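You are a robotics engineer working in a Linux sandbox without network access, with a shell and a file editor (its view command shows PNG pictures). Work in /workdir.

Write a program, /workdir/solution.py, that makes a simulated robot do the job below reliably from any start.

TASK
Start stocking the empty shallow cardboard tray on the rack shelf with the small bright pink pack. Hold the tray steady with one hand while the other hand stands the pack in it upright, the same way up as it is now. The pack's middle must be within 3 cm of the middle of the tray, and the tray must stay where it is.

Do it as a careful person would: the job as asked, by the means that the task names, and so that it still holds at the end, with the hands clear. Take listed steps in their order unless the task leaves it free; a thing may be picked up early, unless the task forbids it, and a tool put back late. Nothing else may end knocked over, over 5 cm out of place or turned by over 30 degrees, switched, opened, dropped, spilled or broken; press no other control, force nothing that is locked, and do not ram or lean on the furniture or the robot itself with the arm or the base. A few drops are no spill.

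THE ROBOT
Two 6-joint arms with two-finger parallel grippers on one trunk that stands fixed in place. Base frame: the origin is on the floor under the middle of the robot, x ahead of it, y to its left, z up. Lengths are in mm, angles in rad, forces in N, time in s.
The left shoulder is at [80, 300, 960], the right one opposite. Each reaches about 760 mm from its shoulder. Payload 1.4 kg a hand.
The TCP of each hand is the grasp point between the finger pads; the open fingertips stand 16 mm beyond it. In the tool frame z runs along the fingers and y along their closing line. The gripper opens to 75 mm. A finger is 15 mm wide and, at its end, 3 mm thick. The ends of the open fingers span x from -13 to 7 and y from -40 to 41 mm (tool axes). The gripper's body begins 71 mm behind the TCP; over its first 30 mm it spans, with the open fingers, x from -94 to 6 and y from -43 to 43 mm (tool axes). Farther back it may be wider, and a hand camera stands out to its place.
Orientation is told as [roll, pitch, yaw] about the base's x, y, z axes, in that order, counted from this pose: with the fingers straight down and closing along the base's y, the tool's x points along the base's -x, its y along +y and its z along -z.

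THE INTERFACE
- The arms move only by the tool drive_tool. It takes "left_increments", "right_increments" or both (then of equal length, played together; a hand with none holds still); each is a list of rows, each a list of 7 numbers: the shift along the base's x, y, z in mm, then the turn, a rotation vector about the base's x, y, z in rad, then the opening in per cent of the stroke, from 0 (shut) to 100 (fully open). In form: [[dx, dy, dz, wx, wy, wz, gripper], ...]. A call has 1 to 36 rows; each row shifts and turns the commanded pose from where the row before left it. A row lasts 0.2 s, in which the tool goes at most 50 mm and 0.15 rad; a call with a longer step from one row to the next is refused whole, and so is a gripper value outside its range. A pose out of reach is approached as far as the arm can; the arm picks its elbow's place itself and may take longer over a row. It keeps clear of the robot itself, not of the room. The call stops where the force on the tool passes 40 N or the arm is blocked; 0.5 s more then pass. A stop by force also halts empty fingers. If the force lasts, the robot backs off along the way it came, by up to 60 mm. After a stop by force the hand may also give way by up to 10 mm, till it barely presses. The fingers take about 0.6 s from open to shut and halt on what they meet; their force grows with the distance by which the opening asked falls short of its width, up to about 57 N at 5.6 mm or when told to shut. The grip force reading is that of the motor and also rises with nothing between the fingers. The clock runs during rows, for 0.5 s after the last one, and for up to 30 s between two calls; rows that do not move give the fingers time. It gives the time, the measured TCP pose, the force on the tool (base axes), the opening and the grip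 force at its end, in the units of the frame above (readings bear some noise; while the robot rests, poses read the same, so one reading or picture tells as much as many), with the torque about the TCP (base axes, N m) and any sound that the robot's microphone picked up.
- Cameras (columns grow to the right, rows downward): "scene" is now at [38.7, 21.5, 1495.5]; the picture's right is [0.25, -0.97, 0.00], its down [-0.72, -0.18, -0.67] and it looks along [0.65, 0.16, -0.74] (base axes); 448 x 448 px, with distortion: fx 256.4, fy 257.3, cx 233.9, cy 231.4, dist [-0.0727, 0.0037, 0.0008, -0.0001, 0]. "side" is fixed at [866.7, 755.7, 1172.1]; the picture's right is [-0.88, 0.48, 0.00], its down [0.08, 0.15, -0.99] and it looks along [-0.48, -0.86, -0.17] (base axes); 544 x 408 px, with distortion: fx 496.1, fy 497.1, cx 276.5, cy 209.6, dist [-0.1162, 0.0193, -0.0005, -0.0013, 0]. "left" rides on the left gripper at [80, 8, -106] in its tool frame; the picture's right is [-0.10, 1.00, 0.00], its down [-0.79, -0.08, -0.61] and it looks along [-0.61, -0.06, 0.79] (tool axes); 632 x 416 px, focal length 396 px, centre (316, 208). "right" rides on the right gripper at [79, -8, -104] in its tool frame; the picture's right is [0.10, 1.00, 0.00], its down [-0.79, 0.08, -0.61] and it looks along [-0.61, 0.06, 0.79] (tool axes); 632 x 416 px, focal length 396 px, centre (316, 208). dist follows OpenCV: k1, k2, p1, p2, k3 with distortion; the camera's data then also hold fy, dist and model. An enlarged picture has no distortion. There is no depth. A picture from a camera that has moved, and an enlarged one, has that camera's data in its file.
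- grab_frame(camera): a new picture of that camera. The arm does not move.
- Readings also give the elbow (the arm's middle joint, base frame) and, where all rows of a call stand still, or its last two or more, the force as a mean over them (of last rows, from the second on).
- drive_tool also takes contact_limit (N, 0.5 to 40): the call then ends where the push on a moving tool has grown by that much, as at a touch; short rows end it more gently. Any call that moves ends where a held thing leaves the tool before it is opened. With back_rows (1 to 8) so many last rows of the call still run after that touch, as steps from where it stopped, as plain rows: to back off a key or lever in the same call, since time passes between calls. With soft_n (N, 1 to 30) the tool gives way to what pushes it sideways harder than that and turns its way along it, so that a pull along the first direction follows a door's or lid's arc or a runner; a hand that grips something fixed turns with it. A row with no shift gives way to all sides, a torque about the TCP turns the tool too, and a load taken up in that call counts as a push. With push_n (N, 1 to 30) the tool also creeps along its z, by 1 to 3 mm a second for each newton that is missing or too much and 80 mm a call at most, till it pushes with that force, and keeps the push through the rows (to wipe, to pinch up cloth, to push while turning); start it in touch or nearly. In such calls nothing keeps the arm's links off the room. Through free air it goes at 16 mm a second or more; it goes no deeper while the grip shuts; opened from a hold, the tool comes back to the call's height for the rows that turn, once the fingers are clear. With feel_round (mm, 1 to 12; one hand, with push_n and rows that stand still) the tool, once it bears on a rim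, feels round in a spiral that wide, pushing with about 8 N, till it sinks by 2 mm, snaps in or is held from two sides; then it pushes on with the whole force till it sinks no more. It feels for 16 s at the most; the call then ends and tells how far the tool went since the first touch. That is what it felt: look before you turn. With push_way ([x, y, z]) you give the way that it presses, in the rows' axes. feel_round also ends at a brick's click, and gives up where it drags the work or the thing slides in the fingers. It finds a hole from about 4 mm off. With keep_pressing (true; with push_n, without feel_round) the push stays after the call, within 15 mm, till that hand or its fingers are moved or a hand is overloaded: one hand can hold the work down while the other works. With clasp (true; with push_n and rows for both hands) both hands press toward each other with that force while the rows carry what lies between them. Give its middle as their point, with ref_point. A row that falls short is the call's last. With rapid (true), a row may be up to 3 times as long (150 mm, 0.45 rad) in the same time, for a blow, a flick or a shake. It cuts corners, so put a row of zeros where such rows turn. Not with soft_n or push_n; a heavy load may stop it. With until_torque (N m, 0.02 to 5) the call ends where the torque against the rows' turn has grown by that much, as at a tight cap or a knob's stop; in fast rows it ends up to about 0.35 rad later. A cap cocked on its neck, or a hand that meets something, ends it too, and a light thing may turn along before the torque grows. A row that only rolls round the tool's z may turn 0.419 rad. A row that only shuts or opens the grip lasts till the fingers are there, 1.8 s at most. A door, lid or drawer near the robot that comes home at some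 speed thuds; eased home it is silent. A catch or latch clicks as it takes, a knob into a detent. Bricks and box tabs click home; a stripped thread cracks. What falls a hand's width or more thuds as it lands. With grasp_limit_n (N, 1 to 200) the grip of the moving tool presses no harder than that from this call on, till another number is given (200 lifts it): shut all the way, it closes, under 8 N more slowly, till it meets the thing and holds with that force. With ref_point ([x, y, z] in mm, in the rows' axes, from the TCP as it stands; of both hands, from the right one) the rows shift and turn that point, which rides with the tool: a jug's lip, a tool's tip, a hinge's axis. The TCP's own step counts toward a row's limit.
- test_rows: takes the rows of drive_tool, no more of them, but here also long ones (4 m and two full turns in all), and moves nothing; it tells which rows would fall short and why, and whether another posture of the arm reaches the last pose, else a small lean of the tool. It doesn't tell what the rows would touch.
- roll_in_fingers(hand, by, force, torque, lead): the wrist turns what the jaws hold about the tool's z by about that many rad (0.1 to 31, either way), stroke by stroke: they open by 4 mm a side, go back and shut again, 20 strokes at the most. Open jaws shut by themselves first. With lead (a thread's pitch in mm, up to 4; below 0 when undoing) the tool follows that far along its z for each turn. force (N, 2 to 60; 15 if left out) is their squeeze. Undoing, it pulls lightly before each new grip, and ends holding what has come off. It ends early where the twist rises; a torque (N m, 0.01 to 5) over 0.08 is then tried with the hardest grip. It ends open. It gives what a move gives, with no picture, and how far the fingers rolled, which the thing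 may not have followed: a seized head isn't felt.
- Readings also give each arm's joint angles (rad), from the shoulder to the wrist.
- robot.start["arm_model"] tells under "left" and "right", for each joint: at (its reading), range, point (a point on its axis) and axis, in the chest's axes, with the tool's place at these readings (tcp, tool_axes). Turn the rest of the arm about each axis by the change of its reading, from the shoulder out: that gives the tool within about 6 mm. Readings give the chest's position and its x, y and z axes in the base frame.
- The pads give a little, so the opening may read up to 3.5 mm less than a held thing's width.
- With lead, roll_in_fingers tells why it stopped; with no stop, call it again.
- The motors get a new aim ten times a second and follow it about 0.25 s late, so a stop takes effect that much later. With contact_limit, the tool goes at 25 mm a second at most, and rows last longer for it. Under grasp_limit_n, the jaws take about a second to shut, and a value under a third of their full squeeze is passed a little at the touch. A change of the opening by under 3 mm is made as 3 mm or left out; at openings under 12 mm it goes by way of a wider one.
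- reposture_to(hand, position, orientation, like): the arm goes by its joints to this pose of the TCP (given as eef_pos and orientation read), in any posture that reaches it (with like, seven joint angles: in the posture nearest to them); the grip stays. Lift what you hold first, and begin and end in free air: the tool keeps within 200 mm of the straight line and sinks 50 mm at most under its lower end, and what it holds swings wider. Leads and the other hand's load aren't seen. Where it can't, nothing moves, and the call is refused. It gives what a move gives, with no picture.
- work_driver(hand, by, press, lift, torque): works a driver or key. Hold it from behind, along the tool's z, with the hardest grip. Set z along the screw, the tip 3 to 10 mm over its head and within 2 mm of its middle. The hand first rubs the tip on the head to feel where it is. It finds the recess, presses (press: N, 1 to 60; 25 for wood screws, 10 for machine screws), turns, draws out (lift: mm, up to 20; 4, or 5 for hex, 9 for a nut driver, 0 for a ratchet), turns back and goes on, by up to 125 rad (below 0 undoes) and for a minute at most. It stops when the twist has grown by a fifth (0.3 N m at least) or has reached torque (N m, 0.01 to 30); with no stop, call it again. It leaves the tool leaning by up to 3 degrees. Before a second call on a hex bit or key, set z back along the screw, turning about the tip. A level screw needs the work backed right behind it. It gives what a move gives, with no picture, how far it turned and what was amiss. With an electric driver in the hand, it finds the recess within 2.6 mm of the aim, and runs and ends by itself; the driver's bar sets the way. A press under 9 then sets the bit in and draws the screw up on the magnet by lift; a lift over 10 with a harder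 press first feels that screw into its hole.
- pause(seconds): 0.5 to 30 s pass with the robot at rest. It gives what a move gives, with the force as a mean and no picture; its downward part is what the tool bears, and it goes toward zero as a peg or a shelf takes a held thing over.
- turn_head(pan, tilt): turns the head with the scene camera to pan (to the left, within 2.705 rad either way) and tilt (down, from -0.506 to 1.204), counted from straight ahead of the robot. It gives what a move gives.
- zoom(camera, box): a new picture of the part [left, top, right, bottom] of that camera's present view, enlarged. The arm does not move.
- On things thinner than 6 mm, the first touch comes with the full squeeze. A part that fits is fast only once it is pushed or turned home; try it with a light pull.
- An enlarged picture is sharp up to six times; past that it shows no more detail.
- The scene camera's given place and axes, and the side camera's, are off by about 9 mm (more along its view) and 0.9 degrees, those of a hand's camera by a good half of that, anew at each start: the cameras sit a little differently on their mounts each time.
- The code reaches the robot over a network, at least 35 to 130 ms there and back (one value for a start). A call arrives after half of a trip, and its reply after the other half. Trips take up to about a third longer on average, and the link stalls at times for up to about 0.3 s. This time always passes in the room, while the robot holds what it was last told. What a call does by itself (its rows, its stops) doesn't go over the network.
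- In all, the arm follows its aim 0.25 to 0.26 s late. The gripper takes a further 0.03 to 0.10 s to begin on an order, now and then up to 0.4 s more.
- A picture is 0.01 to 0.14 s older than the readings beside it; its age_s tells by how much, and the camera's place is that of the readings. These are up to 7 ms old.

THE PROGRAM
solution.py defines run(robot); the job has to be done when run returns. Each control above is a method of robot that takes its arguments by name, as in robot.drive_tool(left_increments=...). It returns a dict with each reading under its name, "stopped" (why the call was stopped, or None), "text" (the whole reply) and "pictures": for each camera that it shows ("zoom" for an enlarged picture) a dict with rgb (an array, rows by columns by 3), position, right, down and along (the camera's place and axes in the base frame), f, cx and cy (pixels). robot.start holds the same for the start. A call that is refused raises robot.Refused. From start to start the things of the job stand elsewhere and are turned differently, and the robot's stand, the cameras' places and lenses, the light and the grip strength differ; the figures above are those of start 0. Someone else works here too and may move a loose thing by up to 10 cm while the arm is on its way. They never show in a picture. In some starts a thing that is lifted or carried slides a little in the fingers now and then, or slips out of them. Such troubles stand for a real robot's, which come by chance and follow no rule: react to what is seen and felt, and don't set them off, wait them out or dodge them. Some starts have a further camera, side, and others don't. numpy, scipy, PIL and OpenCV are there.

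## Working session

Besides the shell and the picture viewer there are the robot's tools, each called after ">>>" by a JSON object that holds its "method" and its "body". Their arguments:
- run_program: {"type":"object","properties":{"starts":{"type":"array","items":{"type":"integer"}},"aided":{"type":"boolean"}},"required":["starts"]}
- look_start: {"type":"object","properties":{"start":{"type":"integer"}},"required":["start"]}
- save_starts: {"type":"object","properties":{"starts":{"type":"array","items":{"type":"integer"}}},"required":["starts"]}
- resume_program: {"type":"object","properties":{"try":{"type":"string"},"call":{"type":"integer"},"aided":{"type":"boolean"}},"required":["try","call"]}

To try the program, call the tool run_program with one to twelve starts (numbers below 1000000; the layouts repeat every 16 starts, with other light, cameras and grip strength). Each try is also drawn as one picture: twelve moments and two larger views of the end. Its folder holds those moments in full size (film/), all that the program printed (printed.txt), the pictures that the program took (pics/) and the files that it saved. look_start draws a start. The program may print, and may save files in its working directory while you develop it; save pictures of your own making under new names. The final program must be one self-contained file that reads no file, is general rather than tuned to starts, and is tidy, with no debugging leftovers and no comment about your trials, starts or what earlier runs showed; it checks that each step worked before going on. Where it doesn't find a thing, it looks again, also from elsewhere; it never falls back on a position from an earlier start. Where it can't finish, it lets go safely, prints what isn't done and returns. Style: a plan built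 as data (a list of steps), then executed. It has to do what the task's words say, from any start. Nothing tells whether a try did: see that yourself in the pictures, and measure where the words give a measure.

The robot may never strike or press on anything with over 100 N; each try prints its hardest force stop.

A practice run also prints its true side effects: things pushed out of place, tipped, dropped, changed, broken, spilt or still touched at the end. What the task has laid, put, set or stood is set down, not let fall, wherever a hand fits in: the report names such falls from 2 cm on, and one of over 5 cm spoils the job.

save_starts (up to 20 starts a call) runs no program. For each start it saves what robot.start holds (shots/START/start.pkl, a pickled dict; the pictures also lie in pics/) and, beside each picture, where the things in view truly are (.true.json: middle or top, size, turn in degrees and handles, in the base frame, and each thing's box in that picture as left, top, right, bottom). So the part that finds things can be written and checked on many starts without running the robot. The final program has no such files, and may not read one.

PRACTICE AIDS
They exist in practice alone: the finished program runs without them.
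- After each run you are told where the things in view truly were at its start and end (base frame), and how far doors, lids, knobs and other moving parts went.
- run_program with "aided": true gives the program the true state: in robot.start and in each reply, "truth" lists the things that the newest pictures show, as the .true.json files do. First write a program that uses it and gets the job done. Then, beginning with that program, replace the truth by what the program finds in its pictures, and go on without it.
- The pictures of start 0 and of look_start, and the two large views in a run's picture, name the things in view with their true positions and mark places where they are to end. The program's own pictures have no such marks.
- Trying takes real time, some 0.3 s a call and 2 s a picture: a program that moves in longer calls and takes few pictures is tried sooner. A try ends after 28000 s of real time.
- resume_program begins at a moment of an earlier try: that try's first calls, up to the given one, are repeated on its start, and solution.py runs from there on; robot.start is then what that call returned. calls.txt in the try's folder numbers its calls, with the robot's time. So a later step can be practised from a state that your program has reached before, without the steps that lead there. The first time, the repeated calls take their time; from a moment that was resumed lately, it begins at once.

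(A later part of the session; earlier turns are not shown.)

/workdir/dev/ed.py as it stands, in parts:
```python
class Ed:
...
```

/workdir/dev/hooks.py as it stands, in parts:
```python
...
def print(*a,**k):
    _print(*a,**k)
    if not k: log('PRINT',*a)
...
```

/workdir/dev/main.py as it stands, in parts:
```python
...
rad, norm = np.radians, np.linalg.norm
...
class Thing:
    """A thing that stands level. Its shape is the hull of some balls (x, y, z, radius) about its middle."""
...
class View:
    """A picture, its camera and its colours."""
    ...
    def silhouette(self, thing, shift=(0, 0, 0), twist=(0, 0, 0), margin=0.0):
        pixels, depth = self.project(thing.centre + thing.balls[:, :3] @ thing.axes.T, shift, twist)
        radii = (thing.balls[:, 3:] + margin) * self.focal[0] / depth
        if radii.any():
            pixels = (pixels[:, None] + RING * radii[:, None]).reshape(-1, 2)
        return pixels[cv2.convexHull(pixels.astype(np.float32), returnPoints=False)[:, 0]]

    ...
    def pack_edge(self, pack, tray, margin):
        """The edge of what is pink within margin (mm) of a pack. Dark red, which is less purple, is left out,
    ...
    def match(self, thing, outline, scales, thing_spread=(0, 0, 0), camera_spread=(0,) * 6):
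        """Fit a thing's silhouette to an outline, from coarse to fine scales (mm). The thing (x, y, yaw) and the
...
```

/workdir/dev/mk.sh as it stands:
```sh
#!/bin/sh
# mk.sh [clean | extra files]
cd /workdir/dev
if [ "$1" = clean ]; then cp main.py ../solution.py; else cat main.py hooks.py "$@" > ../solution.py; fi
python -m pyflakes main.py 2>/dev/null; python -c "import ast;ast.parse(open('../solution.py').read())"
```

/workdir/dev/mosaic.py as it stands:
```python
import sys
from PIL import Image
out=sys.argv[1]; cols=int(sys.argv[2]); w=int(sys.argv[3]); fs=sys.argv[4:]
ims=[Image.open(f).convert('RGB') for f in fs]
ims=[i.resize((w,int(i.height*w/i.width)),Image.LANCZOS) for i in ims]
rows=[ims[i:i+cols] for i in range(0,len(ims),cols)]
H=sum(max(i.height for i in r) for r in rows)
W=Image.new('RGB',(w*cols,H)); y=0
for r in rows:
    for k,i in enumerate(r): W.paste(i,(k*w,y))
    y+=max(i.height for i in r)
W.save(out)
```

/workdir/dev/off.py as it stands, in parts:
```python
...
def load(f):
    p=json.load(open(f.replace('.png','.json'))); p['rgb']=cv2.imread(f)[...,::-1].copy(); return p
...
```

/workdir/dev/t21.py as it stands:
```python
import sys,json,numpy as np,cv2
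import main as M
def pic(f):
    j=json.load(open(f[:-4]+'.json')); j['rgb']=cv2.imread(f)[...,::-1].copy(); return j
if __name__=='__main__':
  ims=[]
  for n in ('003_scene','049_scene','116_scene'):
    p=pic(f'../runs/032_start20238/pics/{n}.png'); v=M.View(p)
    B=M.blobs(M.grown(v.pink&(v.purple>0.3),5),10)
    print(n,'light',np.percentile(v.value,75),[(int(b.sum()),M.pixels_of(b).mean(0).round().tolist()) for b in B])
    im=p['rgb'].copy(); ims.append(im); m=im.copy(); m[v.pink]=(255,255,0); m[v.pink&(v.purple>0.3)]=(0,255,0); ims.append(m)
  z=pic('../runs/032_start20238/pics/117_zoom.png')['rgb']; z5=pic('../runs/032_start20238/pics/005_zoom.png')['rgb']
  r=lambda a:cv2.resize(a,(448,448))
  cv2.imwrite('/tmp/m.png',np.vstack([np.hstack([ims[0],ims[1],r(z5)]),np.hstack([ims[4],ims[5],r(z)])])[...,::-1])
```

```bash
cd /workdir/dev; cat t25.py; echo ------; cat t26.py; echo -----; cat ed.py; echo ----; cat t16.py
```

```text
import os; os.environ['OMP_NUM_THREADS']=os.environ['OPENBLAS_NUM_THREADS']='1'
import glob,pickle,json,numpy as np,cv2,sys
import main as M
from t21 import pic
VAR={'same':None,'warm':(1.04,1,.94),'cool':(.96,1,1.06),'green':(.96,1,.96),'magenta':(1.04,1,1.04),'dark':(.7,.7,.7),'bright':(1.3,1.3,1.3),'blur':'b','grain':'g'}
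def tinted(p,c):
    a=np.asarray(p['rgb']).astype(np.float32)
    if c=='b': a=cv2.GaussianBlur(a,(0,0),1.0)
    elif c=='g': a=a+np.random.default_rng(0).normal(0,5,a.shape)
    elif c: a=a*c
    return dict(p,rgb=np.clip(a,0,255).astype(np.uint8))
class Rb: start=pickle.load(open('../shots/0/start.pkl','rb'))
def one(f):
    d=pickle.load(open(f,'rb')); a,k=d['args']; sc=a[0]
    if sc==(24,6): return
    kind='headpack' if sc==(6,1.5) else 'handpack' if sc[-1]!=1 else 'headtray' if sc==(8,3,1) else 'lineup' if sc[0]==25 else 'handtray'
    if kind=='handpack' and hash(f)%2: return
    out=[]
    for c in VAR.values():
        v=M.View(tinted(d['pic'],c)); v.gripper=np.unpackbits(d['gripper'])[:v.value.size].reshape(v.shape)>0
        x=0
        if 'pack' in kind:
            p=M.Thing(M.PACK,M.PACK_BALLS,*d['thing']); e=v.pack_edge(p,M.Thing(M.TRAY,M.TRAY_BALLS,-2000,0,0),30)
            r=v.match(p,e,*a,**k) if kind=='handpack' else max([v.match(p.moved(0,0,y-p.yaw),e,*a) for y in M.rad([0,45,90,135])],key=lambda r:r.met)
            if kind=='headpack': x=float(v.shows_upright(r.thing))*10
        else:
            t=M.Thing(M.TRAY,M.TRAY_BALLS,*d['thing'][:3]); r=v.match(t,v.tray_edge(t),*a,**k)
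            if kind=='lineup': tips=v.fingertips(); x=-99 if tips is None else tips.sum()
        out.append((r.met,*(r.thing.centre-r.shift),x))
    return f,kind,np.array(out)
def wide(f):
    T={t['name']:t for t in json.load(open(f[:-4]+'.true.json'))['things']}
    out=[]
    for c in VAR.values():
        v=M.View(tinted(pic(f),c)); h=M.Head(None); h.close=lambda w,t,m:w
        got=[]; om=v.match
        def spy(th,o,sc,*a,**k):
            if sc==(8,3,1): got.append(th)
            return om(th,o,sc,*a,**k)
        v.match=spy; h.find_tray(v,False)
        l,t,r,b=T['liner pack']['box']
        d=[np.linalg.norm(M.pixels_of(B).mean(0)-[(l+r)/2,(t+b)/2]) for q in (.33,.17) for B in M.blobs(M.grown(v.pink&(v.purple>q),5),80)[:4]]
        out.append((bool(got) and np.linalg.norm(got[0].centre-T['cardboard tray']['centre'])<45, min(d+[99])<7))
    return f,np.array(out)
if __name__=='__main__':
    from multiprocessing import Pool
    P=Pool(2)
    R=[r for r in P.map(one,sorted(glob.glob('../runs/02[679]_start*/view_*.pkl')),8) if r and r[2][0,0]>0.7]
    for kind in ('headtray','headpack','lineup','handtray','handpack'):
        A=np.array([r[2] for r in R if r[1]==kind]); F=[r[0] for r in R if r[1]==kind]
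        print(kind,len(A))
        for i,n in enumerate(VAR):
            d=np.linalg.norm(A[:,i,1:4]-A[:,0,1:4],axis=1); bad=(A[:,i,0]<.62)|(d>8)|(np.abs(A[:,i,4]-A[:,0,4])>8)
            if bad.any(): print('  ',n,bad.sum(),[(F[j][8:-4].replace('_start',':').replace('view_',''),round(float(A[j,i,0]),2),round(float(d[j])),round(float(A[j,i,4]-A[j,0,4]))) for j in np.nonzero(bad)[0][:3]])
    W=P.map(wide,glob.glob('../shots/*/pics/000_scene.png'))
    print('wide misses (tray,pack)',len(W),dict(zip(VAR,(~np.array([w for _,w in W])).sum(0).tolist())),[f.split('/')[2] for f,w in W if not w[0].all()])
------
import sys
from t25 import *
for i,spec in enumerate(sys.argv[1:]):
    run,s,n,c=spec.split(':'); d=pickle.load(open(f'../runs/{run}_start{s}/view_{n}.pkl','rb')); a,k=d['args']
    p=tinted(d['pic'],VAR[c]); v=M.View(p); v.gripper=np.unpackbits(d['gripper'])[:v.value.size].reshape(v.shape)>0
    if a[0][-1]==1:
        t=M.Thing(M.TRAY,M.TRAY_BALLS,*d['thing'][:3]); m=v.tray_edge(t); r=v.match(t,m,*a,**k)
    else:
        t=M.Thing(M.PACK,M.PACK_BALLS,*d['thing']); m=v.pack_edge(t,M.Thing(M.TRAY,M.TRAY_BALLS,-2000,0,0),30); r=v.match(t,m,*a,**k)
    im=np.ascontiguousarray(p['rgb']).copy()
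    cv2.polylines(im,[v.silhouette(r.thing,r.shift,r.twist).round().astype(np.int32)],True,(0,255,0))
    for x in m.astype(int): cv2.circle(im,tuple(x.tolist()),1,(255,255,0))
    im=cv2.resize(im,(632,416)); cv2.putText(im,f'{spec} {r.met:.2f}',(5,20),0,.7,(255,255,255),2); cv2.imwrite(f'/tmp/o{i}.png',im[...,::-1])
-----
class Ed:
    def __init__(s,f='main.py'): s.f=f; s.s=open(f).read()
    def __call__(s,a,b,n=1):
        assert s.s.count(a)==n,(a,s.s.count(a)); s.s=s.s.replace(a,b); open(s.f,'w').write(s.s)
    def span(s,a,b,new):
        i=s.s.index(a); j=s.s.index(b,i) if b else len(s.s); s.s=s.s[:i]+new+s.s[j:]; open(s.f,'w').write(s.s)
----
import sys,glob,pickle,numpy as np,cv2,importlib
import main as N, main_d as O
rows=[]
for f in sorted(sum([glob.glob(p+'/view_*.pkl') for p in sys.argv[1:]],[])):
    d=pickle.load(open(f,'rb')); a,k=d['args']
    sc=a[0]
    if sc[-1]!=1: continue
    out=[]
    for M in (O,N):
        v=M.View(d['pic']); v.gripper=np.unpackbits(d['gripper'])[:v.value.size].reshape(v.shape)>0
        t=M.Thing(M.TRAY,M.TRAY_BALLS,*d['thing'][:3])
        m=v.tray_edge(t); r=v.match(t,m,*a,**k); out.append((r,len(m)))
    (o,_),(n,_)=out
    dd=np.linalg.norm(o.shift-n.shift)+np.linalg.norm(o.thing.centre-n.thing.centre)
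    rows.append((o.met,n.met,dd))
    if n.met<0.8 or dd>1.5: print(f[8:],v.shape[1],round(o.met,2),round(n.met,2),round(dd,1))
rows=np.array(rows); print(len(rows),np.percentile(rows,[0,5,50,95,100],axis=0).round(2))
```

```bash
cd /workdir/dev; cp main.py main_g.py; timeout 560 python t25.py > /tmp/t25_base.txt 2>&1; cat /tmp/t25_base.txt
```

```text
headtray 90
headpack 86
   cool 1 [('026:6006/097', 0.48, 11, -10)]
   grain 1 [('026:6006/097', 0.6, 12, -10)]
lineup 110
   warm 1 [('029:13/008', 0.99, 1, -1071)]
   cool 2 [('026:4004/010', 0.78, 9, 0), ('026:4004/053', 0.77, 16, -1)]
handtray 127
   warm 8 [('027:1234/056', 0.61, 1, 0), ('027:852/042', 0.39, 21, 0), ('027:852/046', 0.3, 17, 0)]
   cool 3 [('026:2018/055', 0.72, 8, 0), ('029:8/048', 0.61, 6, 0), ('029:8/050', 0.45, 9, 0)]
   green 1 [('029:8/050', 0.89, 9, 0)]
   grain 4 [('026:2018/055', 0.58, 2, 0), ('026:2018/057', 0.58, 2, 0), ('029:8/048', 0.48, 4, 0)]
handpack 171
   cool 1 [('027:901/071', 0.98, 10, 0)]
   green 1 [('027:901/071', 0.98, 11, 0)]
wide misses (tray,pack) 96 {'same': [0, 0], 'warm': [0, 0], 'cool': [0, 0], 'green': [0, 0], 'magenta': [0, 0], 'dark': [0, 0], 'bright': [0, 0], 'blur': [0, 0], 'grain': [0, 0]} []
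```

```bash
cd /workdir/dev; python - <<'E'
from ed import Ed
e=Ed()
e('''        seed = self.pink & region
        if seed.sum() < 60:
            return np.zeros((0, 2))
        seed &= self.value >= np.percentile(self.value[seed], 60)
''','''        pink = self.pink & region
        if pink.sum() < 60:
            return np.zeros((0, 2))
        seed = pink & (self.value >= np.percentile(self.value[pink], 60))
''')
e("if (blob & seed).sum() > 0.02 * seed.sum()]","if (blob & pink).sum() > 0.02 * pink.sum()]")
E
cat > t27.py <<'E'
import os; os.environ['OMP_NUM_THREADS']=os.environ['OPENBLAS_NUM_THREADS']='1'
import glob,pickle,numpy as np
import main as N, main_g as O
def one(f):
    d=pickle.load(open(f,'rb')); a,k=d['args']; sc=a[0]
    if sc==(24,6) or sc[-1]==1: return
    out=[]
    for M in (O,N):
        v=M.View(d['pic']); v.gripper=np.unpackbits(d['gripper'])[:v.value.size].reshape(v.shape)>0
        p=M.Thing(M.PACK,M.PACK_BALLS,*d['thing']); e=v.pack_edge(p,M.Thing(M.TRAY,M.TRAY_BALLS,-2000,0,0),30)
        out.append((v,p,e))
    if out[0][2].shape==out[1][2].shape and (out[0][2]==out[1][2]).all(): return f,None
    r=[v.match(p,e,*a,**k) for v,p,e in out]
    return f,(r[0].met,r[1].met,np.linalg.norm(r[0].thing.centre-r[0].shift-r[1].thing.centre+r[1].shift))
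if __name__=='__main__':
    from multiprocessing import Pool
    R=[r for r in Pool(2).map(one,sorted(glob.glob('../runs/0[23][0-9]_start*/view_*.pkl')),8) if r]
    print(len(R),sum(r[1] is not None for r in R))
    for f,r in R:
        if r is not None: print(f[8:],np.round(r,2))
E
timeout 560 python t27.py 2>&1 | tail -40
```

```text
785 6
020_start26/view_029.pkl [ 0.93  0.89 11.4 ]
026_start6006/view_027.pkl [0.96 0.96 2.52]
026_start6006/view_029.pkl [0.98 0.99 2.2 ]
026_start6006/view_033.pkl [0.98 0.99 2.25]
027_start648/view_025.pkl [0.98 0.99 2.52]
027_start648/view_028.pkl [0.98 0.99 2.11]
```

```bash
cd /workdir/dev; cat > t28.py <<'E'
import sys,pickle,numpy as np,cv2
import main as N, main_g as O
i=0
for f in sys.argv[1:]:
    d=pickle.load(open('../runs/'+f,'rb')); a,k=d['args']
    for M in (O,N):
        v=M.View(d['pic']); v.gripper=np.unpackbits(d['gripper'])[:v.value.size].reshape(v.shape)>0
        t=M.Thing(M.PACK,M.PACK_BALLS,*d['thing']); m=v.pack_edge(t,M.Thing(M.TRAY,M.TRAY_BALLS,-2000,0,0),30); r=v.match(t,m,*a,**k)
        im=np.ascontiguousarray(d['pic']['rgb']).copy()
        cv2.polylines(im,[v.silhouette(r.thing,r.shift,r.twist).round().astype(np.int32)],True,(0,255,0))
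        for x in m.astype(int): cv2.circle(im,tuple(x.tolist()),1,(255,255,0))
        im=cv2.resize(im,(632,416)); cv2.putText(im,f'{M.__name__} {r.met:.2f} {r.shift.round()}',(5,20),0,.7,(255,255,255),2); cv2.imwrite(f'/tmp/o{i}.png',im[...,::-1]); i+=1
E
python t28.py 020_start26/view_029.pkl 026_start6006/view_027.pkl 027_start648/view_025.pkl; python mosaic.py /tmp/m.png 2 560 /tmp/o0.png /tmp/o1.png /tmp/o2.png /tmp/o3.png /tmp/o4.png /tmp/o5.png
```

```text
(no output)
```

View /tmp/m.png

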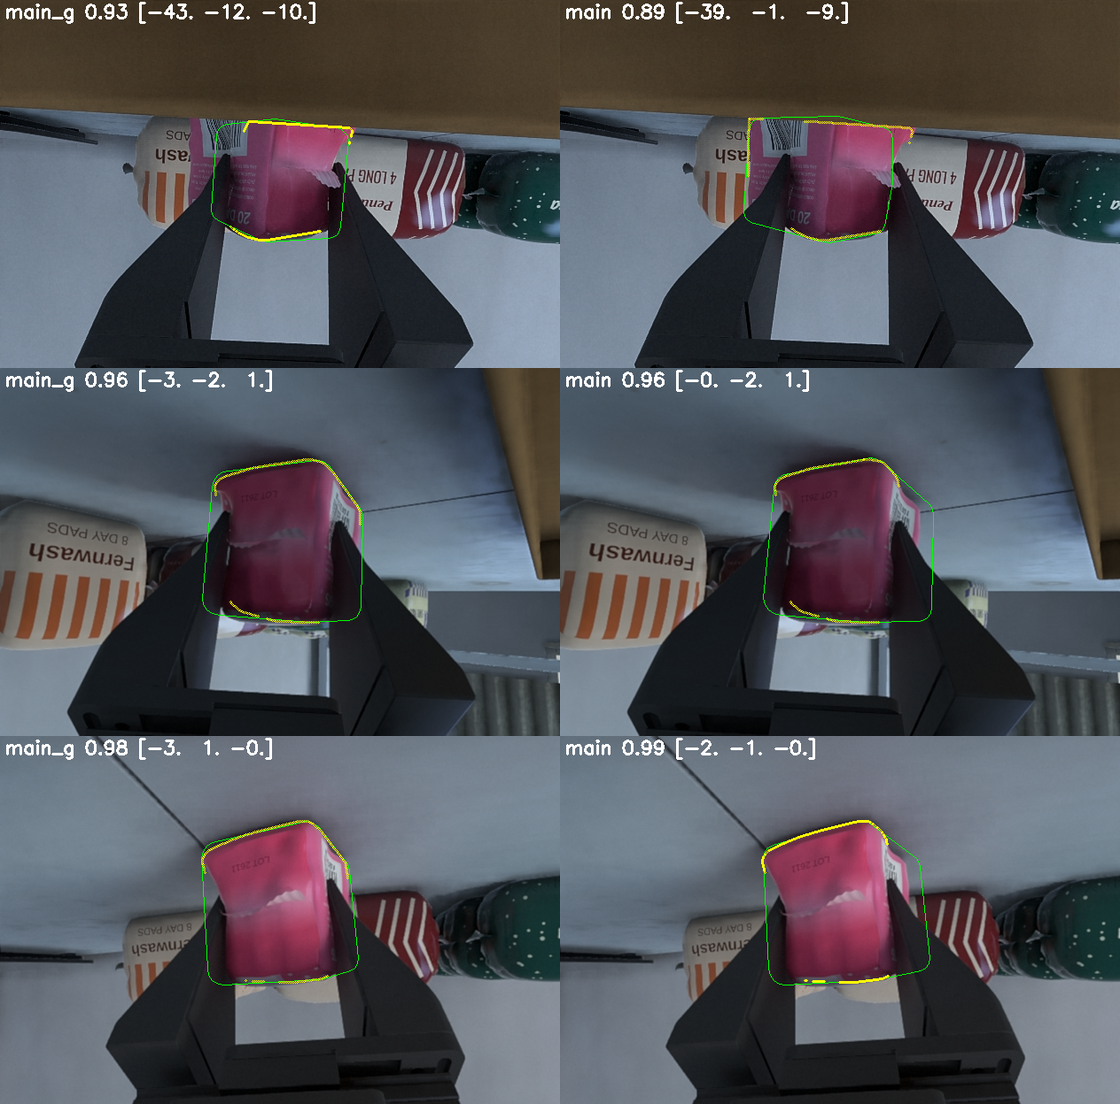

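```bash
cd /workdir/dev; timeout 570 python t25.py 2>&1
```

```text
headtray 90
headpack 86
lineup 110
   warm 1 [('029:13/008', 0.99, 1, -1071)]
   cool 2 [('026:4004/010', 0.78, 9, 0), ('026:4004/053', 0.77, 16, -1)]
handtray 127
   warm 8 [('027:1234/056', 0.61, 1, 0), ('027:852/042', 0.39, 21, 0), ('027:852/046', 0.3, 17, 0)]
   cool 3 [('026:2018/055', 0.72, 8, 0), ('029:8/048', 0.61, 6, 0), ('029:8/050', 0.45, 9, 0)]
   green 1 [('029:8/050', 0.89, 9, 0)]
   grain 4 [('026:2018/055', 0.58, 2, 0), ('026:2018/057', 0.58, 2, 0), ('029:8/048', 0.48, 4, 0)]
handpack 165
wide misses (tray,pack) 96 {'same': [0, 0], 'warm': [0, 0], 'cool': [0, 0], 'green': [0, 0], 'magenta': [0, 0], 'dark': [0, 0], 'bright': [0, 0], 'blur': [0, 0], 'grain': [0, 0]} []
```

```bash
cd /workdir; dev/mk.sh clean; cmp dev/main.py solution.py && echo same; awk 'length>120' solution.py | wc -l
```

```text
same
0
```

>>> {"method": "run_program", "body": {"starts": [20238,30011,30008,30005]}}

```text
start 20238: the program ran to its end; ended at 150 s after 105 calls; force stops 0; side effects: none; picture: runs/036_start20238/film.png
truly, at the start (base frame, mm): cardboard tray middle [425.0, -175.0, 887.0], turned 92.0 degrees; liner pack middle [595.0, -125.0, 902.0], turned -29.0 degrees; delivery tray top [425.0, -175.0, 876.0], turned 92.0 degrees; family pad pack middle [719.0, 377.0, 924.0], turned -93.0 degrees
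truly, at the end (base frame, mm): cardboard tray middle [426.0, -175.0, 887.0], turned 92.0 degrees; liner pack middle [417.0, -170.0, 907.0]; delivery tray top [426.0, -175.0, 876.0], turned 92.0 degrees
truly, parts that move: bench scale tare button slides from 0 (shut) to 2 (open) mm: -0 at the start, -0 to -0 on the way, -0 at the end; black flask flip lid turns from 0 (shut) to 125 (open) degrees: 0.5 at the start, 0.5 to 0.5 on the way, 0.5 at the end; green flask flip lid turns from 0 (shut) to 125 (open) degrees: 0.6 at the start, 0.6 to 0.6 on the way, 0.6 at the end
Done: the pack stands upright in the middle of the tray.

start 30011: the program ran to its end; ended at 104 s after 73 calls; force stops 0; side effects: none; picture: runs/036_start30011/film.png
truly, at the start (base frame, mm): cardboard tray middle [530.0, 66.0, 887.0], turned -6.0 degrees; liner pack middle [489.0, -144.0, 902.0], turned 123.0 degrees; delivery tray top [530.0, 66.0, 876.0], turned -6.0 degrees; black flask flip lid middle [444.0, -404.0, 532.0], turned to 0.5 degrees (shut 0.0, open 125.0); black flask lock ring middle [413.0, -379.0, 511.0], turned to 0.0 degrees (shut 0.0, open 120.0); black flask button middle [414.0, -380.0, 504.0], slid to -0.0 (shut 0.0, open 3.0); black flask head middle [443.0, -403.0, 504.0], turned -128.0 degrees; green flask flip lid middle [442.0, -508.0, 527.0], turned to 0.6 degrees (shut 0.0, open 125.0); green flask lock ring middle [412.0, -491.0, 507.0], turned to 0.0 degrees (shut 0.0, open 120.0); green flask button middle [413.0, -491.0, 500.0], slid to -0.0 (shut 0.0, open 3.0)
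truly, at the end (base frame, mm): cardboard tray middle [531.0, 67.0, 887.0], turned -6.0 degrees; liner pack middle [537.0, 57.0, 907.0]; delivery tray top [531.0, 67.0, 876.0], turned -6.0 degrees
truly, parts that move: black flask flip lid turns from 0 (shut) to 125 (open) degrees: 0.5 at the start, 0.5 to 0.5 on the way, 0.5 at the end; black flask lock ring turns from 0 (shut) to 120 (open) degrees: 0 at the start, 0 to 0 on the way, 0 at the end; black flask button slides from 0 (shut) to 3 (open) mm: -0 at the start, -0 to -0 on the way, -0 at the end; green flask flip lid turns from 0 (shut) to 125 (open) degrees: 0.6 at the start, 0.6 to 0.6 on the way, 0.6 at the end; green flask lock ring turns from 0 (shut) to 120 (open) degrees: 0 at the start, 0 to 0 on the way, 0 at the end; green flask button slides from 0 (shut) to 3 (open) mm: -0 at the start, -0 to -0 on the way, -0 at the end
Done: the pack stands upright in the middle of the tray.

start 30008: the program ran to its end; ended at 148 s after 96 calls; force stops 0; side effects: none; picture: runs/036_start30008/film.png
truly, at the start (base frame, mm): cardboard tray middle [473.0, 201.0, 887.0], turned -96.0 degrees; liner pack middle [670.0, 105.0, 902.0], turned 22.0 degrees; delivery tray top [473.0, 201.0, 876.0], turned -96.0 degrees; black flask flip lid middle [444.0, -354.0, 532.0], turned to 0.5 degrees (shut 0.0, open 125.0); black flask lock ring middle [413.0, -329.0, 511.0], turned to 0.0 degrees (shut 0.0, open 120.0); black flask button middle [414.0, -330.0, 504.0], slid to -0.0 (shut 0.0, open 3.0); black flask head middle [443.0, -353.0, 504.0], turned -128.0 degrees; green flask flip lid middle [442.0, -458.0, 527.0], turned to 0.6 degrees (shut 0.0, open 125.0); green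 flask lock ring middle [412.0, -441.0, 507.0], turned to 0.0 degrees (shut 0.0, open 120.0); green flask button middle [413.0, -441.0, 500.0], slid to -0.0 (shut 0.0, open 3.0); green flask head middle [442.0, -458.0, 500.0], turned -120.0 degrees
truly, at the end (base frame, mm): cardboard tray middle [475.0, 201.0, 887.0], turned -96.0 degrees; liner pack middle [469.0, 204.0, 907.0]; delivery tray top [475.0, 201.0, 876.0], turned -96.0 degrees
truly, parts that move: black flask flip lid turns from 0 (shut) to 125 (open) degrees: 0.5 at the start, 0.5 to 0.5 on the way, 0.5 at the end; black flask lock ring turns from 0 (shut) to 120 (open) degrees: 0 at the start, 0 to 0 on the way, 0 at the end; black flask button slides from 0 (shut) to 3 (open) mm: -0 at the start, -0 to -0 on the way, -0 at the end; green flask flip lid turns from 0 (shut) to 125 (open) degrees: 0.6 at the start, 0.6 to 0.6 on the way, 0.6 at the end; green flask lock ring turns from 0 (shut) to 120 (open) degrees: 0 at the start, 0 to 0 on the way, 0 at the end; green flask button slides from 0 (shut) to 3 (open) mm: -0 at the start, -0 to -0 on the way, -0 at the end; soap pump slides from 0 (shut) to 13 (open) mm: -0 at the start, -0 to -0 on the way, -0 at the end
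Done: the pack stands upright in the middle of the tray.

start 30005: the program ran to its end; ended at 144 s after 95 calls; force stops 0; side effects: none; picture: runs/036_start30005/film.png
truly, at the start (base frame, mm): cardboard tray middle [479.0, 18.0, 887.0], turned 156.0 degrees; liner pack middle [717.0, -39.0, 902.0], turned -9.0 degrees; delivery tray top [479.0, 18.0, 876.0], turned 156.0 degrees; black flask flip lid middle [444.0, -454.0, 532.0], turned to 0.5 degrees (shut 0.0, open 125.0); black flask lock ring middle [413.0, -429.0, 511.0], turned to 0.0 degrees (shut 0.0, open 120.0); black flask button middle [414.0, -430.0, 504.0], slid to -0.0 (shut 0.0, open 3.0); black flask head middle [443.0, -453.0, 504.0], turned -128.0 degrees
truly, at the end (base frame, mm): cardboard tray middle [479.0, 17.0, 887.0], turned 156.0 degrees; liner pack middle [475.0, 11.0, 907.0]; delivery tray top [479.0, 17.0, 876.0], turned 156.0 degrees
truly, parts that move: black flask flip lid turns from 0 (shut) to 125 (open) degrees: 0.5 at the start, 0.5 to 0.5 on the way, 0.5 at the end; black flask lock ring turns from 0 (shut) to 120 (open) degrees: 0 at the start, 0 to 0 on the way, 0 at the end; black flask button slides from 0 (shut) to 3 (open) mm: -0 at the start, -0 to -0 on the way, -0 at the end; bench scale tare button slides from 0 (shut) to 2 (open) mm: -0 at the start, -0 to -0 on the way, -0 at the end
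Done: the pack stands upright in the middle of the tray.
```

>>> {"method": "run_program", "body": {"starts": [60000,60033,60066,60099,60132,60165,60198,60231]}}

```text
start 60000: the program ran to its end; ended at 88 s after 62 calls; force stops 0; side effects: none; picture: runs/037_start60000/film.png
truly, at the start (base frame, mm): cardboard tray middle [536.0, 116.0, 887.0], turned -18.0 degrees; liner pack middle [715.0, -93.0, 902.0], turned 1.0 degrees; delivery tray top [536.0, 116.0, 876.0], turned -18.0 degrees; black flask flip lid middle [494.0, -404.0, 532.0], turned to 0.5 degrees (shut 0.0, open 125.0); black flask lock ring middle [463.0, -379.0, 511.0], turned to 0.0 degrees (shut 0.0, open 120.0); black flask button middle [464.0, -380.0, 504.0], slid to -0.0 (shut 0.0, open 3.0); black flask head middle [493.0, -403.0, 504.0], turned -128.0 degrees
truly, at the end (base frame, mm): cardboard tray middle [535.0, 117.0, 887.0], turned -19.0 degrees; liner pack middle [540.0, 115.0, 907.0]; delivery tray top [535.0, 117.0, 876.0], turned -19.0 degrees
truly, parts that move: black flask flip lid turns from 0 (shut) to 125 (open) degrees: 0.5 at the start, 0.5 to 0.5 on the way, 0.5 at the end; black flask lock ring turns from 0 (shut) to 120 (open) degrees: 0 at the start, 0 to 0 on the way, 0 at the end; black flask button slides from 0 (shut) to 3 (open) mm: -0 at the start, -0 to -0 on the way, -0 at the end
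Done: the pack stands upright in the middle of the tray.

start 60033: the program ran to its end; ended at 142 s after 98 calls; force stops 0; side effects: none; picture: runs/037_start60033/film.png
truly, at the start (base frame, mm): cardboard tray middle [515.0, 177.0, 887.0], turned 97.0 degrees; liner pack middle [672.0, -16.0, 902.0], turned 159.0 degrees; delivery tray top [515.0, 177.0, 876.0], turned 97.0 degrees; black flask flip lid middle [494.0, -354.0, 532.0], turned to 0.5 degrees (shut 0.0, open 125.0); black flask lock ring middle [463.0, -329.0, 511.0], turned to 0.0 degrees (shut 0.0, open 120.0); black flask button middle [464.0, -330.0, 504.0], slid to -0.0 (shut 0.0, open 3.0); black flask head middle [493.0, -353.0, 504.0], turned -128.0 degrees; green flask lock ring middle [462.0, -441.0, 507.0], turned to 0.0 degrees (shut 0.0, open 120.0); green flask flip lid middle [492.0, -458.0, 527.0], turned to 0.6 degrees (shut 0.0, open 125.0); green flask button middle [463.0, -441.0, 500.0], slid to -0.0 (shut 0.0, open 3.0)
truly, at the end (base frame, mm): cardboard tray middle [515.0, 179.0, 887.0], turned 97.0 degrees; liner pack middle [511.0, 171.0, 907.0]; delivery tray top [515.0, 179.0, 876.0], turned 97.0 degrees
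truly, parts that move: black flask flip lid turns from 0 (shut) to 125 (open) degrees: 0.5 at the start, 0.5 to 0.5 on the way, 0.5 at the end; black flask lock ring turns from 0 (shut) to 120 (open) degrees: 0 at the start, 0 to 0 on the way, 0 at the end; black flask button slides from 0 (shut) to 3 (open) mm: -0 at the start, -0 to -0 on the way, -0 at the end; green flask lock ring turns from 0 (shut) to 120 (open) degrees: 0 at the start, 0 to 0 on the way, 0 at the end; green flask flip lid turns from 0 (shut) to 125 (open) degrees: 0.6 at the start, 0.6 to 0.6 on the way, 0.6 at the end; green flask button slides from 0 (shut) to 3 (open) mm: -0 at the start, -0 to -0 on the way, -0 at the end
Done: the pack stands upright in the middle of the tray.

start 60066: the program ran to its end; ended at 178 s after 113 calls; force stops 0; side effects: none; picture: runs/037_start60066/film.png
truly, at the start (base frame, mm): cardboard tray middle [432.0, 230.0, 887.0], turned -100.0 degrees; liner pack middle [596.0, 172.0, 902.0], turned -175.0 degrees; delivery tray top [432.0, 230.0, 876.0], turned -100.0 degrees
truly, at the end (base frame, mm): cardboard tray middle [432.0, 229.0, 887.0], turned -101.0 degrees; liner pack middle [429.0, 231.0, 907.0]; delivery tray top [432.0, 229.0, 876.0], turned -101.0 degrees
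truly, parts that move: soap pump slides from 0 (shut) to 13 (open) mm: -0 at the start, -0 to -0 on the way, -0 at the end
Trouble in holding the tray: the tray is not where it was.
Done: the pack stands upright in the middle of the tray.

start 60099: the program ran to its end; ended at 80 s after 50 calls; force stops 0; side effects: none; picture: runs/037_start60099/film.png
truly, at the start (base frame, mm): cardboard tray middle [443.0, 13.0, 887.0], turned 73.0 degrees; liner pack middle [630.0, -51.0, 902.0], turned 144.0 degrees; delivery tray top [443.0, 13.0, 876.0], turned 73.0 degrees; black flask flip lid middle [444.0, -404.0, 532.0], turned to 0.5 degrees (shut 0.0, open 125.0); black flask lock ring middle [413.0, -379.0, 511.0], turned to 0.0 degrees (shut 0.0, open 120.0); black flask button middle [414.0, -380.0, 504.0], slid to -0.0 (shut 0.0, open 3.0); black flask head middle [443.0, -403.0, 504.0], turned -128.0 degrees; green flask flip lid middle [442.0, -508.0, 527.0], turned to 0.6 degrees (shut 0.0, open 125.0); green flask lock ring middle [412.0, -491.0, 507.0], turned to 0.0 degrees (shut 0.0, open 120.0); green flask button middle [413.0, -491.0, 500.0], slid to -0.0 (shut 0.0, open 3.0)
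truly, at the end (base frame, mm): cardboard tray middle [443.0, 14.0, 887.0], turned 73.0 degrees; liner pack middle [444.0, 20.0, 907.0]; delivery tray top [443.0, 14.0, 876.0], turned 73.0 degrees
truly, parts that move: black flask flip lid turns from 0 (shut) to 125 (open) degrees: 0.5 at the start, 0.5 to 0.5 on the way, 0.5 at the end; black flask lock ring turns from 0 (shut) to 120 (open) degrees: 0 at the start, 0 to 0 on the way, 0 at the end; black flask button slides from 0 (shut) to 3 (open) mm: -0 at the start, -0 to -0 on the way, -0 at the end; green flask flip lid turns from 0 (shut) to 125 (open) degrees: 0.6 at the start, 0.6 to 0.6 on the way, 0.6 at the end; green flask lock ring turns from 0 (shut) to 120 (open) degrees: 0 at the start, 0 to 0 on the way, 0 at the end; green flask button slides from 0 (shut) to 3 (open) mm: -0 at the start, -0 to -0 on the way, -0 at the end; soap pump slides from 0 (shut) to 13 (open) mm: -0 at the start, -0 to -0 on the way, -0 at the end
Done: the pack stands upright in the middle of the tray.

start 60132: the program ran to its end; ended at 147 s after 97 calls; force stops 0; side effects: none; picture: runs/037_start60132/film.png
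truly, at the start (base frame, mm): cardboard tray middle [441.0, 58.0, 887.0], turned -174.0 degrees; liner pack middle [669.0, 38.0, 902.0], turned -82.0 degrees; delivery tray top [441.0, 58.0, 876.0], turned -174.0 degrees
truly, at the end (base frame, mm): cardboard tray middle [441.0, 59.0, 887.0], turned -174.0 degrees; liner pack middle [438.0, 54.0, 907.0]; delivery tray top [441.0, 59.0, 876.0], turned -174.0 degrees
Done: the pack stands upright in the middle of the tray.

start 60165: the program ran to its end; ended at 142 s after 91 calls; force stops 0; side effects: none; picture: runs/037_start60165/film.png
truly, at the start (base frame, mm): cardboard tray middle [479.0, 18.0, 887.0], turned 156.0 degrees; liner pack middle [717.0, -39.0, 902.0], turned -9.0 degrees; delivery tray top [479.0, 18.0, 876.0], turned 156.0 degrees; black flask flip lid middle [444.0, -454.0, 532.0], turned to 0.5 degrees (shut 0.0, open 125.0); black flask lock ring middle [413.0, -429.0, 511.0], turned to 0.0 degrees (shut 0.0, open 120.0); black flask button middle [414.0, -430.0, 504.0], slid to -0.0 (shut 0.0, open 3.0); black flask head middle [443.0, -453.0, 504.0], turned -128.0 degrees
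truly, at the end (base frame, mm): cardboard tray middle [480.0, 17.0, 887.0], turned 157.0 degrees; liner pack middle [481.0, 13.0, 907.0]; delivery tray top [480.0, 17.0, 876.0], turned 157.0 degrees
truly, parts that move: black flask flip lid turns from 0 (shut) to 125 (open) degrees: 0.5 at the start, 0.5 to 0.5 on the way, 0.5 at the end; black flask lock ring turns from 0 (shut) to 120 (open) degrees: 0 at the start, 0 to 0 on the way, 0 at the end; black flask button slides from 0 (shut) to 3 (open) mm: -0 at the start, -0 to -0 on the way, -0 at the end; soap pump slides from 0 (shut) to 13 (open) mm: -0 at the start, -0 to -0 on the way, -0 at the end
Done: the pack stands upright in the middle of the tray.

start 60198: the program ran to its end; ended at 128 s after 91 calls; force stops 0; side effects: none; picture: runs/037_start60198/film.png
truly, at the start (base frame, mm): cardboard tray middle [487.0, -61.0, 887.0], turned -90.0 degrees; liner pack middle [653.0, -79.0, 902.0], turned 82.0 degrees; delivery tray top [487.0, -61.0, 876.0], turned -90.0 degrees; black flask flip lid middle [444.0, -454.0, 532.0], turned to 0.5 degrees (shut 0.0, open 125.0); black flask lock ring middle [413.0, -429.0, 511.0], turned to 0.0 degrees (shut 0.0, open 120.0); black flask button middle [414.0, -430.0, 504.0], slid to -0.0 (shut 0.0, open 3.0); black flask head middle [443.0, -453.0, 504.0], turned -128.0 degrees
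truly, at the end (base frame, mm): cardboard tray middle [486.0, -60.0, 887.0], turned -90.0 degrees; liner pack middle [487.0, -62.0, 907.0]; delivery tray top [486.0, -60.0, 876.0], turned -90.0 degrees
truly, parts that move: black flask flip lid turns from 0 (shut) to 125 (open) degrees: 0.5 at the start, 0.5 to 0.5 on the way, 0.5 at the end; black flask lock ring turns from 0 (shut) to 120 (open) degrees: 0 at the start, 0 to 0 on the way, 0 at the end; black flask button slides from 0 (shut) to 3 (open) mm: -0 at the start, -0 to -0 on the way, -0 at the end; soap pump slides from 0 (shut) to 13 (open) mm: -0 at the start, -0 to -0 on the way, -0 at the end
Done: the pack stands upright in the middle of the tray.

start 60231: the program ran to its end; ended at 89 s after 52 calls; force stops 0; side effects: none; picture: runs/037_start60231/film.png
truly, at the start (base frame, mm): cardboard tray middle [454.0, 7.0, 887.0], turned -87.0 degrees; liner pack middle [593.0, 15.0, 902.0], turned -178.0 degrees; delivery tray top [454.0, 7.0, 876.0], turned -87.0 degrees; black flask flip lid middle [444.0, -404.0, 532.0], turned to 0.5 degrees (shut 0.0, open 125.0); black flask lock ring middle [413.0, -379.0, 511.0], turned to 0.0 degrees (shut 0.0, open 120.0); black flask button middle [414.0, -380.0, 504.0], slid to -0.0 (shut 0.0, open 3.0); black flask head middle [443.0, -403.0, 504.0], turned -128.0 degrees; green flask flip lid middle [442.0, -508.0, 527.0], turned to 0.6 degrees (shut 0.0, open 125.0); green flask lock ring middle [412.0, -491.0, 507.0], turned to 0.0 degrees (shut 0.0, open 120.0); green flask button middle [413.0, -491.0, 500.0], slid to -0.0 (shut 0.0, open 3.0)
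truly, at the end (base frame, mm): cardboard tray middle [455.0, 7.0, 887.0], turned -87.0 degrees; liner pack middle [453.0, 15.0, 907.0]; delivery tray top [455.0, 7.0, 876.0], turned -87.0 degrees
truly, parts that move: black flask flip lid turns from 0 (shut) to 125 (open) degrees: 0.5 at the start, 0.5 to 0.5 on the way, 0.5 at the end; black flask lock ring turns from 0 (shut) to 120 (open) degrees: 0 at the start, 0 to 0 on the way, 0 at the end; black flask button slides from 0 (shut) to 3 (open) mm: -0 at the start, -0 to -0 on the way, -0 at the end; green flask flip lid turns from 0 (shut) to 125 (open) degrees: 0.6 at the start, 0.6 to 0.6 on the way, 0.6 at the end; green flask lock ring turns from 0 (shut) to 120 (open) degrees: 0 at the start, 0 to 0 on the way, 0 at the end; green flask button slides from 0 (shut) to 3 (open) mm: -0 at the start, -0 to -0 on the way, -0 at the end; soap pump slides from 0 (shut) to 13 (open) mm: -0 at the start, -0 to -0 on the way, -0 at the end
Done: the pack stands upright in the middle of the tray.
```

```bash
cd /workdir/runs/037_start60066; ls pics | grep -v json | tr '\n' ' '; echo; cut -c1-110 calls.txt | sed -n 50,80p
```

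```text
000_left.png 000_right.png 000_scene.png 000_side.png 003_scene.png 004_zoom.png 005_zoom.png 007_left.png 011_right.png 016_left.png 018_left.png 021_left.png 026_left.png 030_left.png 032_left.png 039_scene.png 040_zoom.png 041_zoom.png 043_left.png 047_right.png 053_right.png 056_right.png 061_right.png 063_right.png 069_scene.png 070_zoom.png 071_zoom.png 073_left.png 077_right.png 083_right.png 088_right.png 092_right.png 094_right.png 097_left.png 101_left.png 109_left.png 116_left.png 118_left.png 122_left.png 133_scene.png 134_zoom.png 135_zoom.png 
50 84.1 s grab_frame
51 87.9 s drive_tool
52 88.0 s grab_frame
53 89.6 s drive_tool
54 94.4 s drive_tool
55 96.2 s drive_tool
56 96.2 s grab_frame
57 96.4 s zoom
58 96.5 s zoom
59 98.8 s drive_tool
60 99.0 s grab_frame
61 101.6 s drive_tool
62 105.2 s drive_tool
63 105.2 s grab_frame
64 109.3 s drive_tool
65 113.3 s drive_tool
66 119.9 s drive_tool
67 120.0 s grab_frame
68 122.0 s drive_tool
69 123.0 s drive_tool
70 124.0 s drive_tool
71 124.9 s drive_tool
72 125.0 s grab_frame
73 126.6 s drive_tool
74 127.6 s drive_tool
75 127.7 s grab_frame
76 131.7 s drive_tool
77 131.8 s grab_frame
78 134.4 s drive_tool
79 134.5 s grab_frame
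80 136.3 s drive_tool
```

View /workdir/runs/037_start60066/film.png

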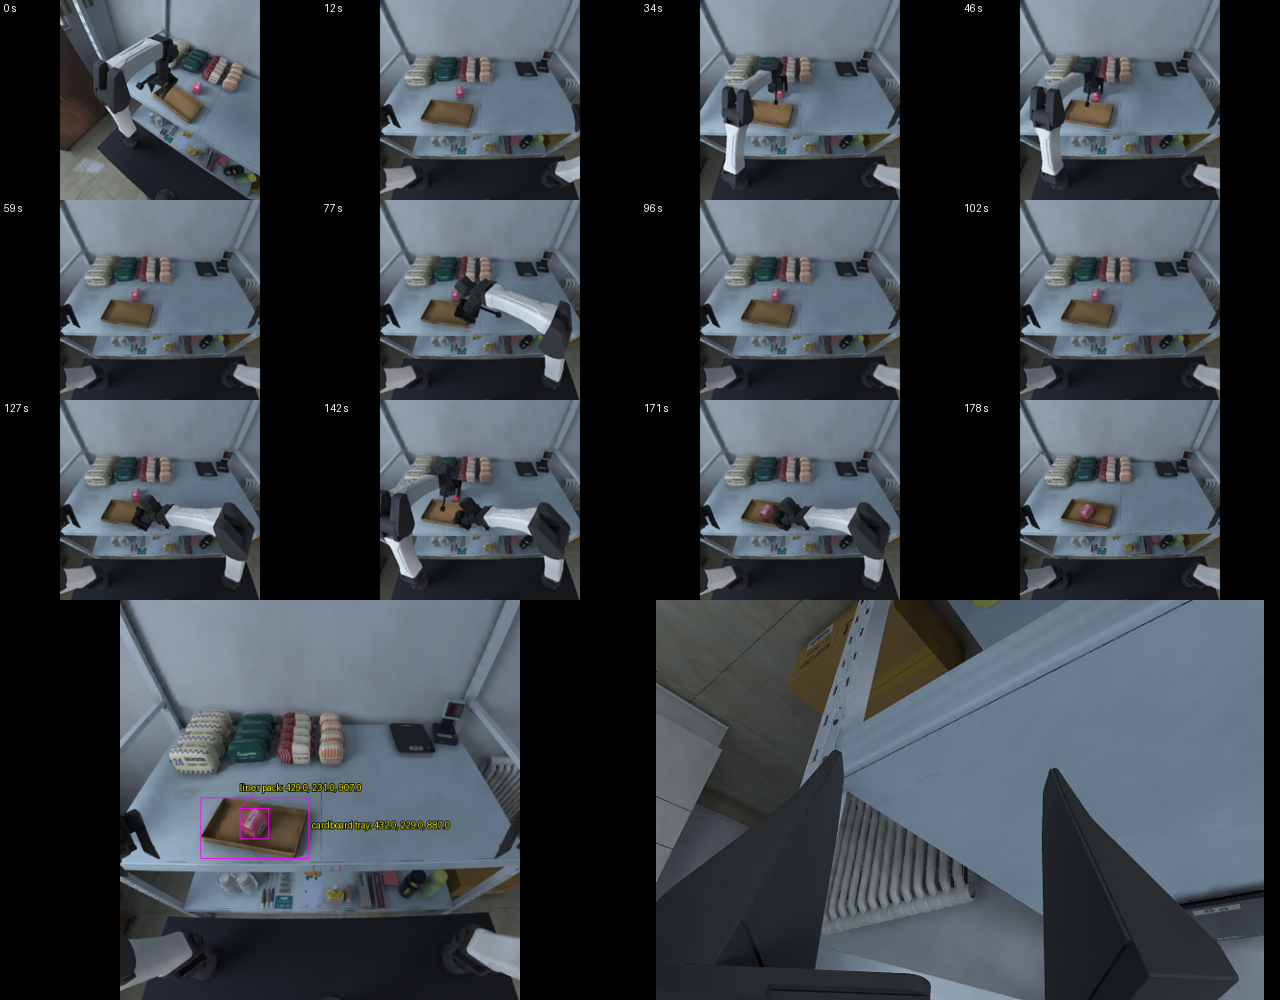

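```bash
cd /workdir/runs/037_start60066/pics; python ../../../dev/mosaic.py /tmp/m.png 2 560 053_right.png 056_right.png 061_right.png 063_right.png 092_right.png 094_right.png; cat /workdir/dev/hooks.py
```

```text
# ---------------- practice-only logging
import traceback
deg=np.degrees
TRUE={}; LAST=[{}]; VERBOSE=[0]; NPIC=[0]; NCALL=[0]
def log(*a): _print(*a,file=open('log.txt','a'))
def fp(p): return f"({p[0]:.0f},{p[1]:.0f},h{p[2]-872:.0f} az{deg(p[3]):.0f} p{deg(p[4]):.0f})"
def fa(a):
    if isinstance(a,Grip): return f"{a.hand.name} at{fp(a.at)} o{a.opening:.0f}"
    if isinstance(a,Hand): return a.name
    if isinstance(a,np.ndarray) and a.shape==(5,): return fp(a)
    if isinstance(a,Thing): return f"[{a.centre[0]:.0f},{a.centre[1]:.0f},{a.centre[2]:.0f} y{deg(wrap(a.yaw,np.pi)):.0f}]"
    return str(a) if isinstance(a,(int,float,str,type(None))) else '.'
def tr(): return ' '.join(f"{k[0].upper()}{[round(x) for x in t['centre']]}{t.get('yaw','')}" for k,t in TRUE.items() if k in('liner pack','cardboard tray'))
class Proxy:
    def __init__(s,r): s._r=r; s.start=r.start; s.Refused=r.Refused
    def __getattr__(s,n):
        f=getattr(s._r,n)
        def g(**k):
            r=f(**k); NCALL[0]+=1; LAST[0]=r
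            if 'sound' in r.get('text',''): log('      sound',NCALL[0],[l for l in r['text'].split('\n') if 'sound' in l])
            for t in r.get('truth') or []: TRUE[t['name']]=t
            if r.get('stopped') or 'out of reach' in r.get('text',''): log('      !!',NCALL[0],r['stopped'] or [l for l in r['text'].split('\n') if 'out of reach' in l])
            if VERBOSE[0] and n=='drive_tool':
                h='left' if 'left_increments' in k else 'right'; log(f'         c{NCALL[0]}',r[h+'_eef_pos'],r[h+'_opening'],r[h+'_grasp_force'],tr())
            return r
        return g
def _wrap(cls,name,after):
    f=getattr(cls,name)
    def g(self,*a,**k):
        r=f(self,*a,**k); after(self,r,*a,**k); return r
    setattr(cls,name,g)
_wrap(View,'match',lambda s,r,t,m,sc,*a,**k: s.shape[1]==632 and log(f"      #{NCALL[0]} match {'tray' if t.size is TRAY else 'pack'} met{r.met:.2f} shift{r.shift.round(1)} twist{deg(r.twist).round(1)} y{deg(wrap(r.thing.yaw,np.pi)):.0f} {tr()}"))
def _overlay(v,r,t,m,*a,**k):
    if True: __import__('pickle').dump(dict(pic=dict(rgb=v.rgb,position=v.place,right=v.axes[:,0],down=v.axes[:,1],along=v.axes[:,2],f=v.focal[0],cx=v.middle[0],cy=v.middle[1]),gripper=np.packbits(v.gripper),thing=(*t.centre[:2],t.yaw,t.foot),args=(a,k),true=TRUE.get('liner pack')),open(f'view_{NCALL[0]:03d}.pkl','wb'))
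    if v.shape[1]!=632: return
    im=v.rgb.copy()
    cv2.polylines(im,[v.silhouette(t).round().astype(np.int32)],True,(0,0,255))
    cv2.polylines(im,[v.silhouette(r.thing,r.shift,r.twist).round().astype(np.int32)],True,(0,255,0))
    for x in m.astype(int): cv2.circle(im,tuple(x.tolist()),1,(255,255,0))
    cv2.putText(im,str(NCALL[0]),(5,20),0,.7,(255,255,255),2); cv2.imwrite(f'fit_{NCALL[0]:03d}.jpg',im[...,::-1])
_wrap(View,'match',_overlay)
_wrap(View,'__init__',lambda s,r,p: setattr(s,'rgb',np.ascontiguousarray(p['rgb'])))
_wrap(Hand,'find_lens',lambda s,r,v: log('      lens',r,(s.lens-s.told_lens).round(1)))
_wrap(Hand,'correct',lambda s,r,v,f: log('        ->',s.name,s.shift.round(1),deg(turn_between(np.eye(3),s.twist)).round(1)))
_wrap(Hand,'settle',lambda s,r,p,*a,**k: log(f"      #{NCALL[0]} settle err",(s.pose[:3]-p[:3]).round(1),deg(s.pose[3:]-p[3:]).round(1)))
_wrap(Hand,'set_grip',lambda s,r,*a,**k: log(f"      #{NCALL[0]} grip",s.name,a,s.opening,'F',LAST[0].get(s.name+'_grasp_force'),fp(s.pose),tr()))
_wrap(Job,'survey',lambda s,r: log('      survey tray',fa(s.tray),'pack',fa(s.pack),tr()))
_execute=execute
def execute(robot,plan):
    for st in plan:
        log(f"#{NCALL[0]} {st.name}:",*[fa(a) for a in st.arguments])
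        VERBOSE[0]=st.name[:5] in('carry','stand','drawi','setti','lifti','easin')
        if not _execute(robot,[st]): return False
    return True
_print=print
def print(*a,**k):
    _print(*a,**k)
    if not k: log('PRINT',*a)
_run=run
def run(robot):
    try: _run(Proxy(robot))
    except Exception: log(traceback.format_exc()); raise
```

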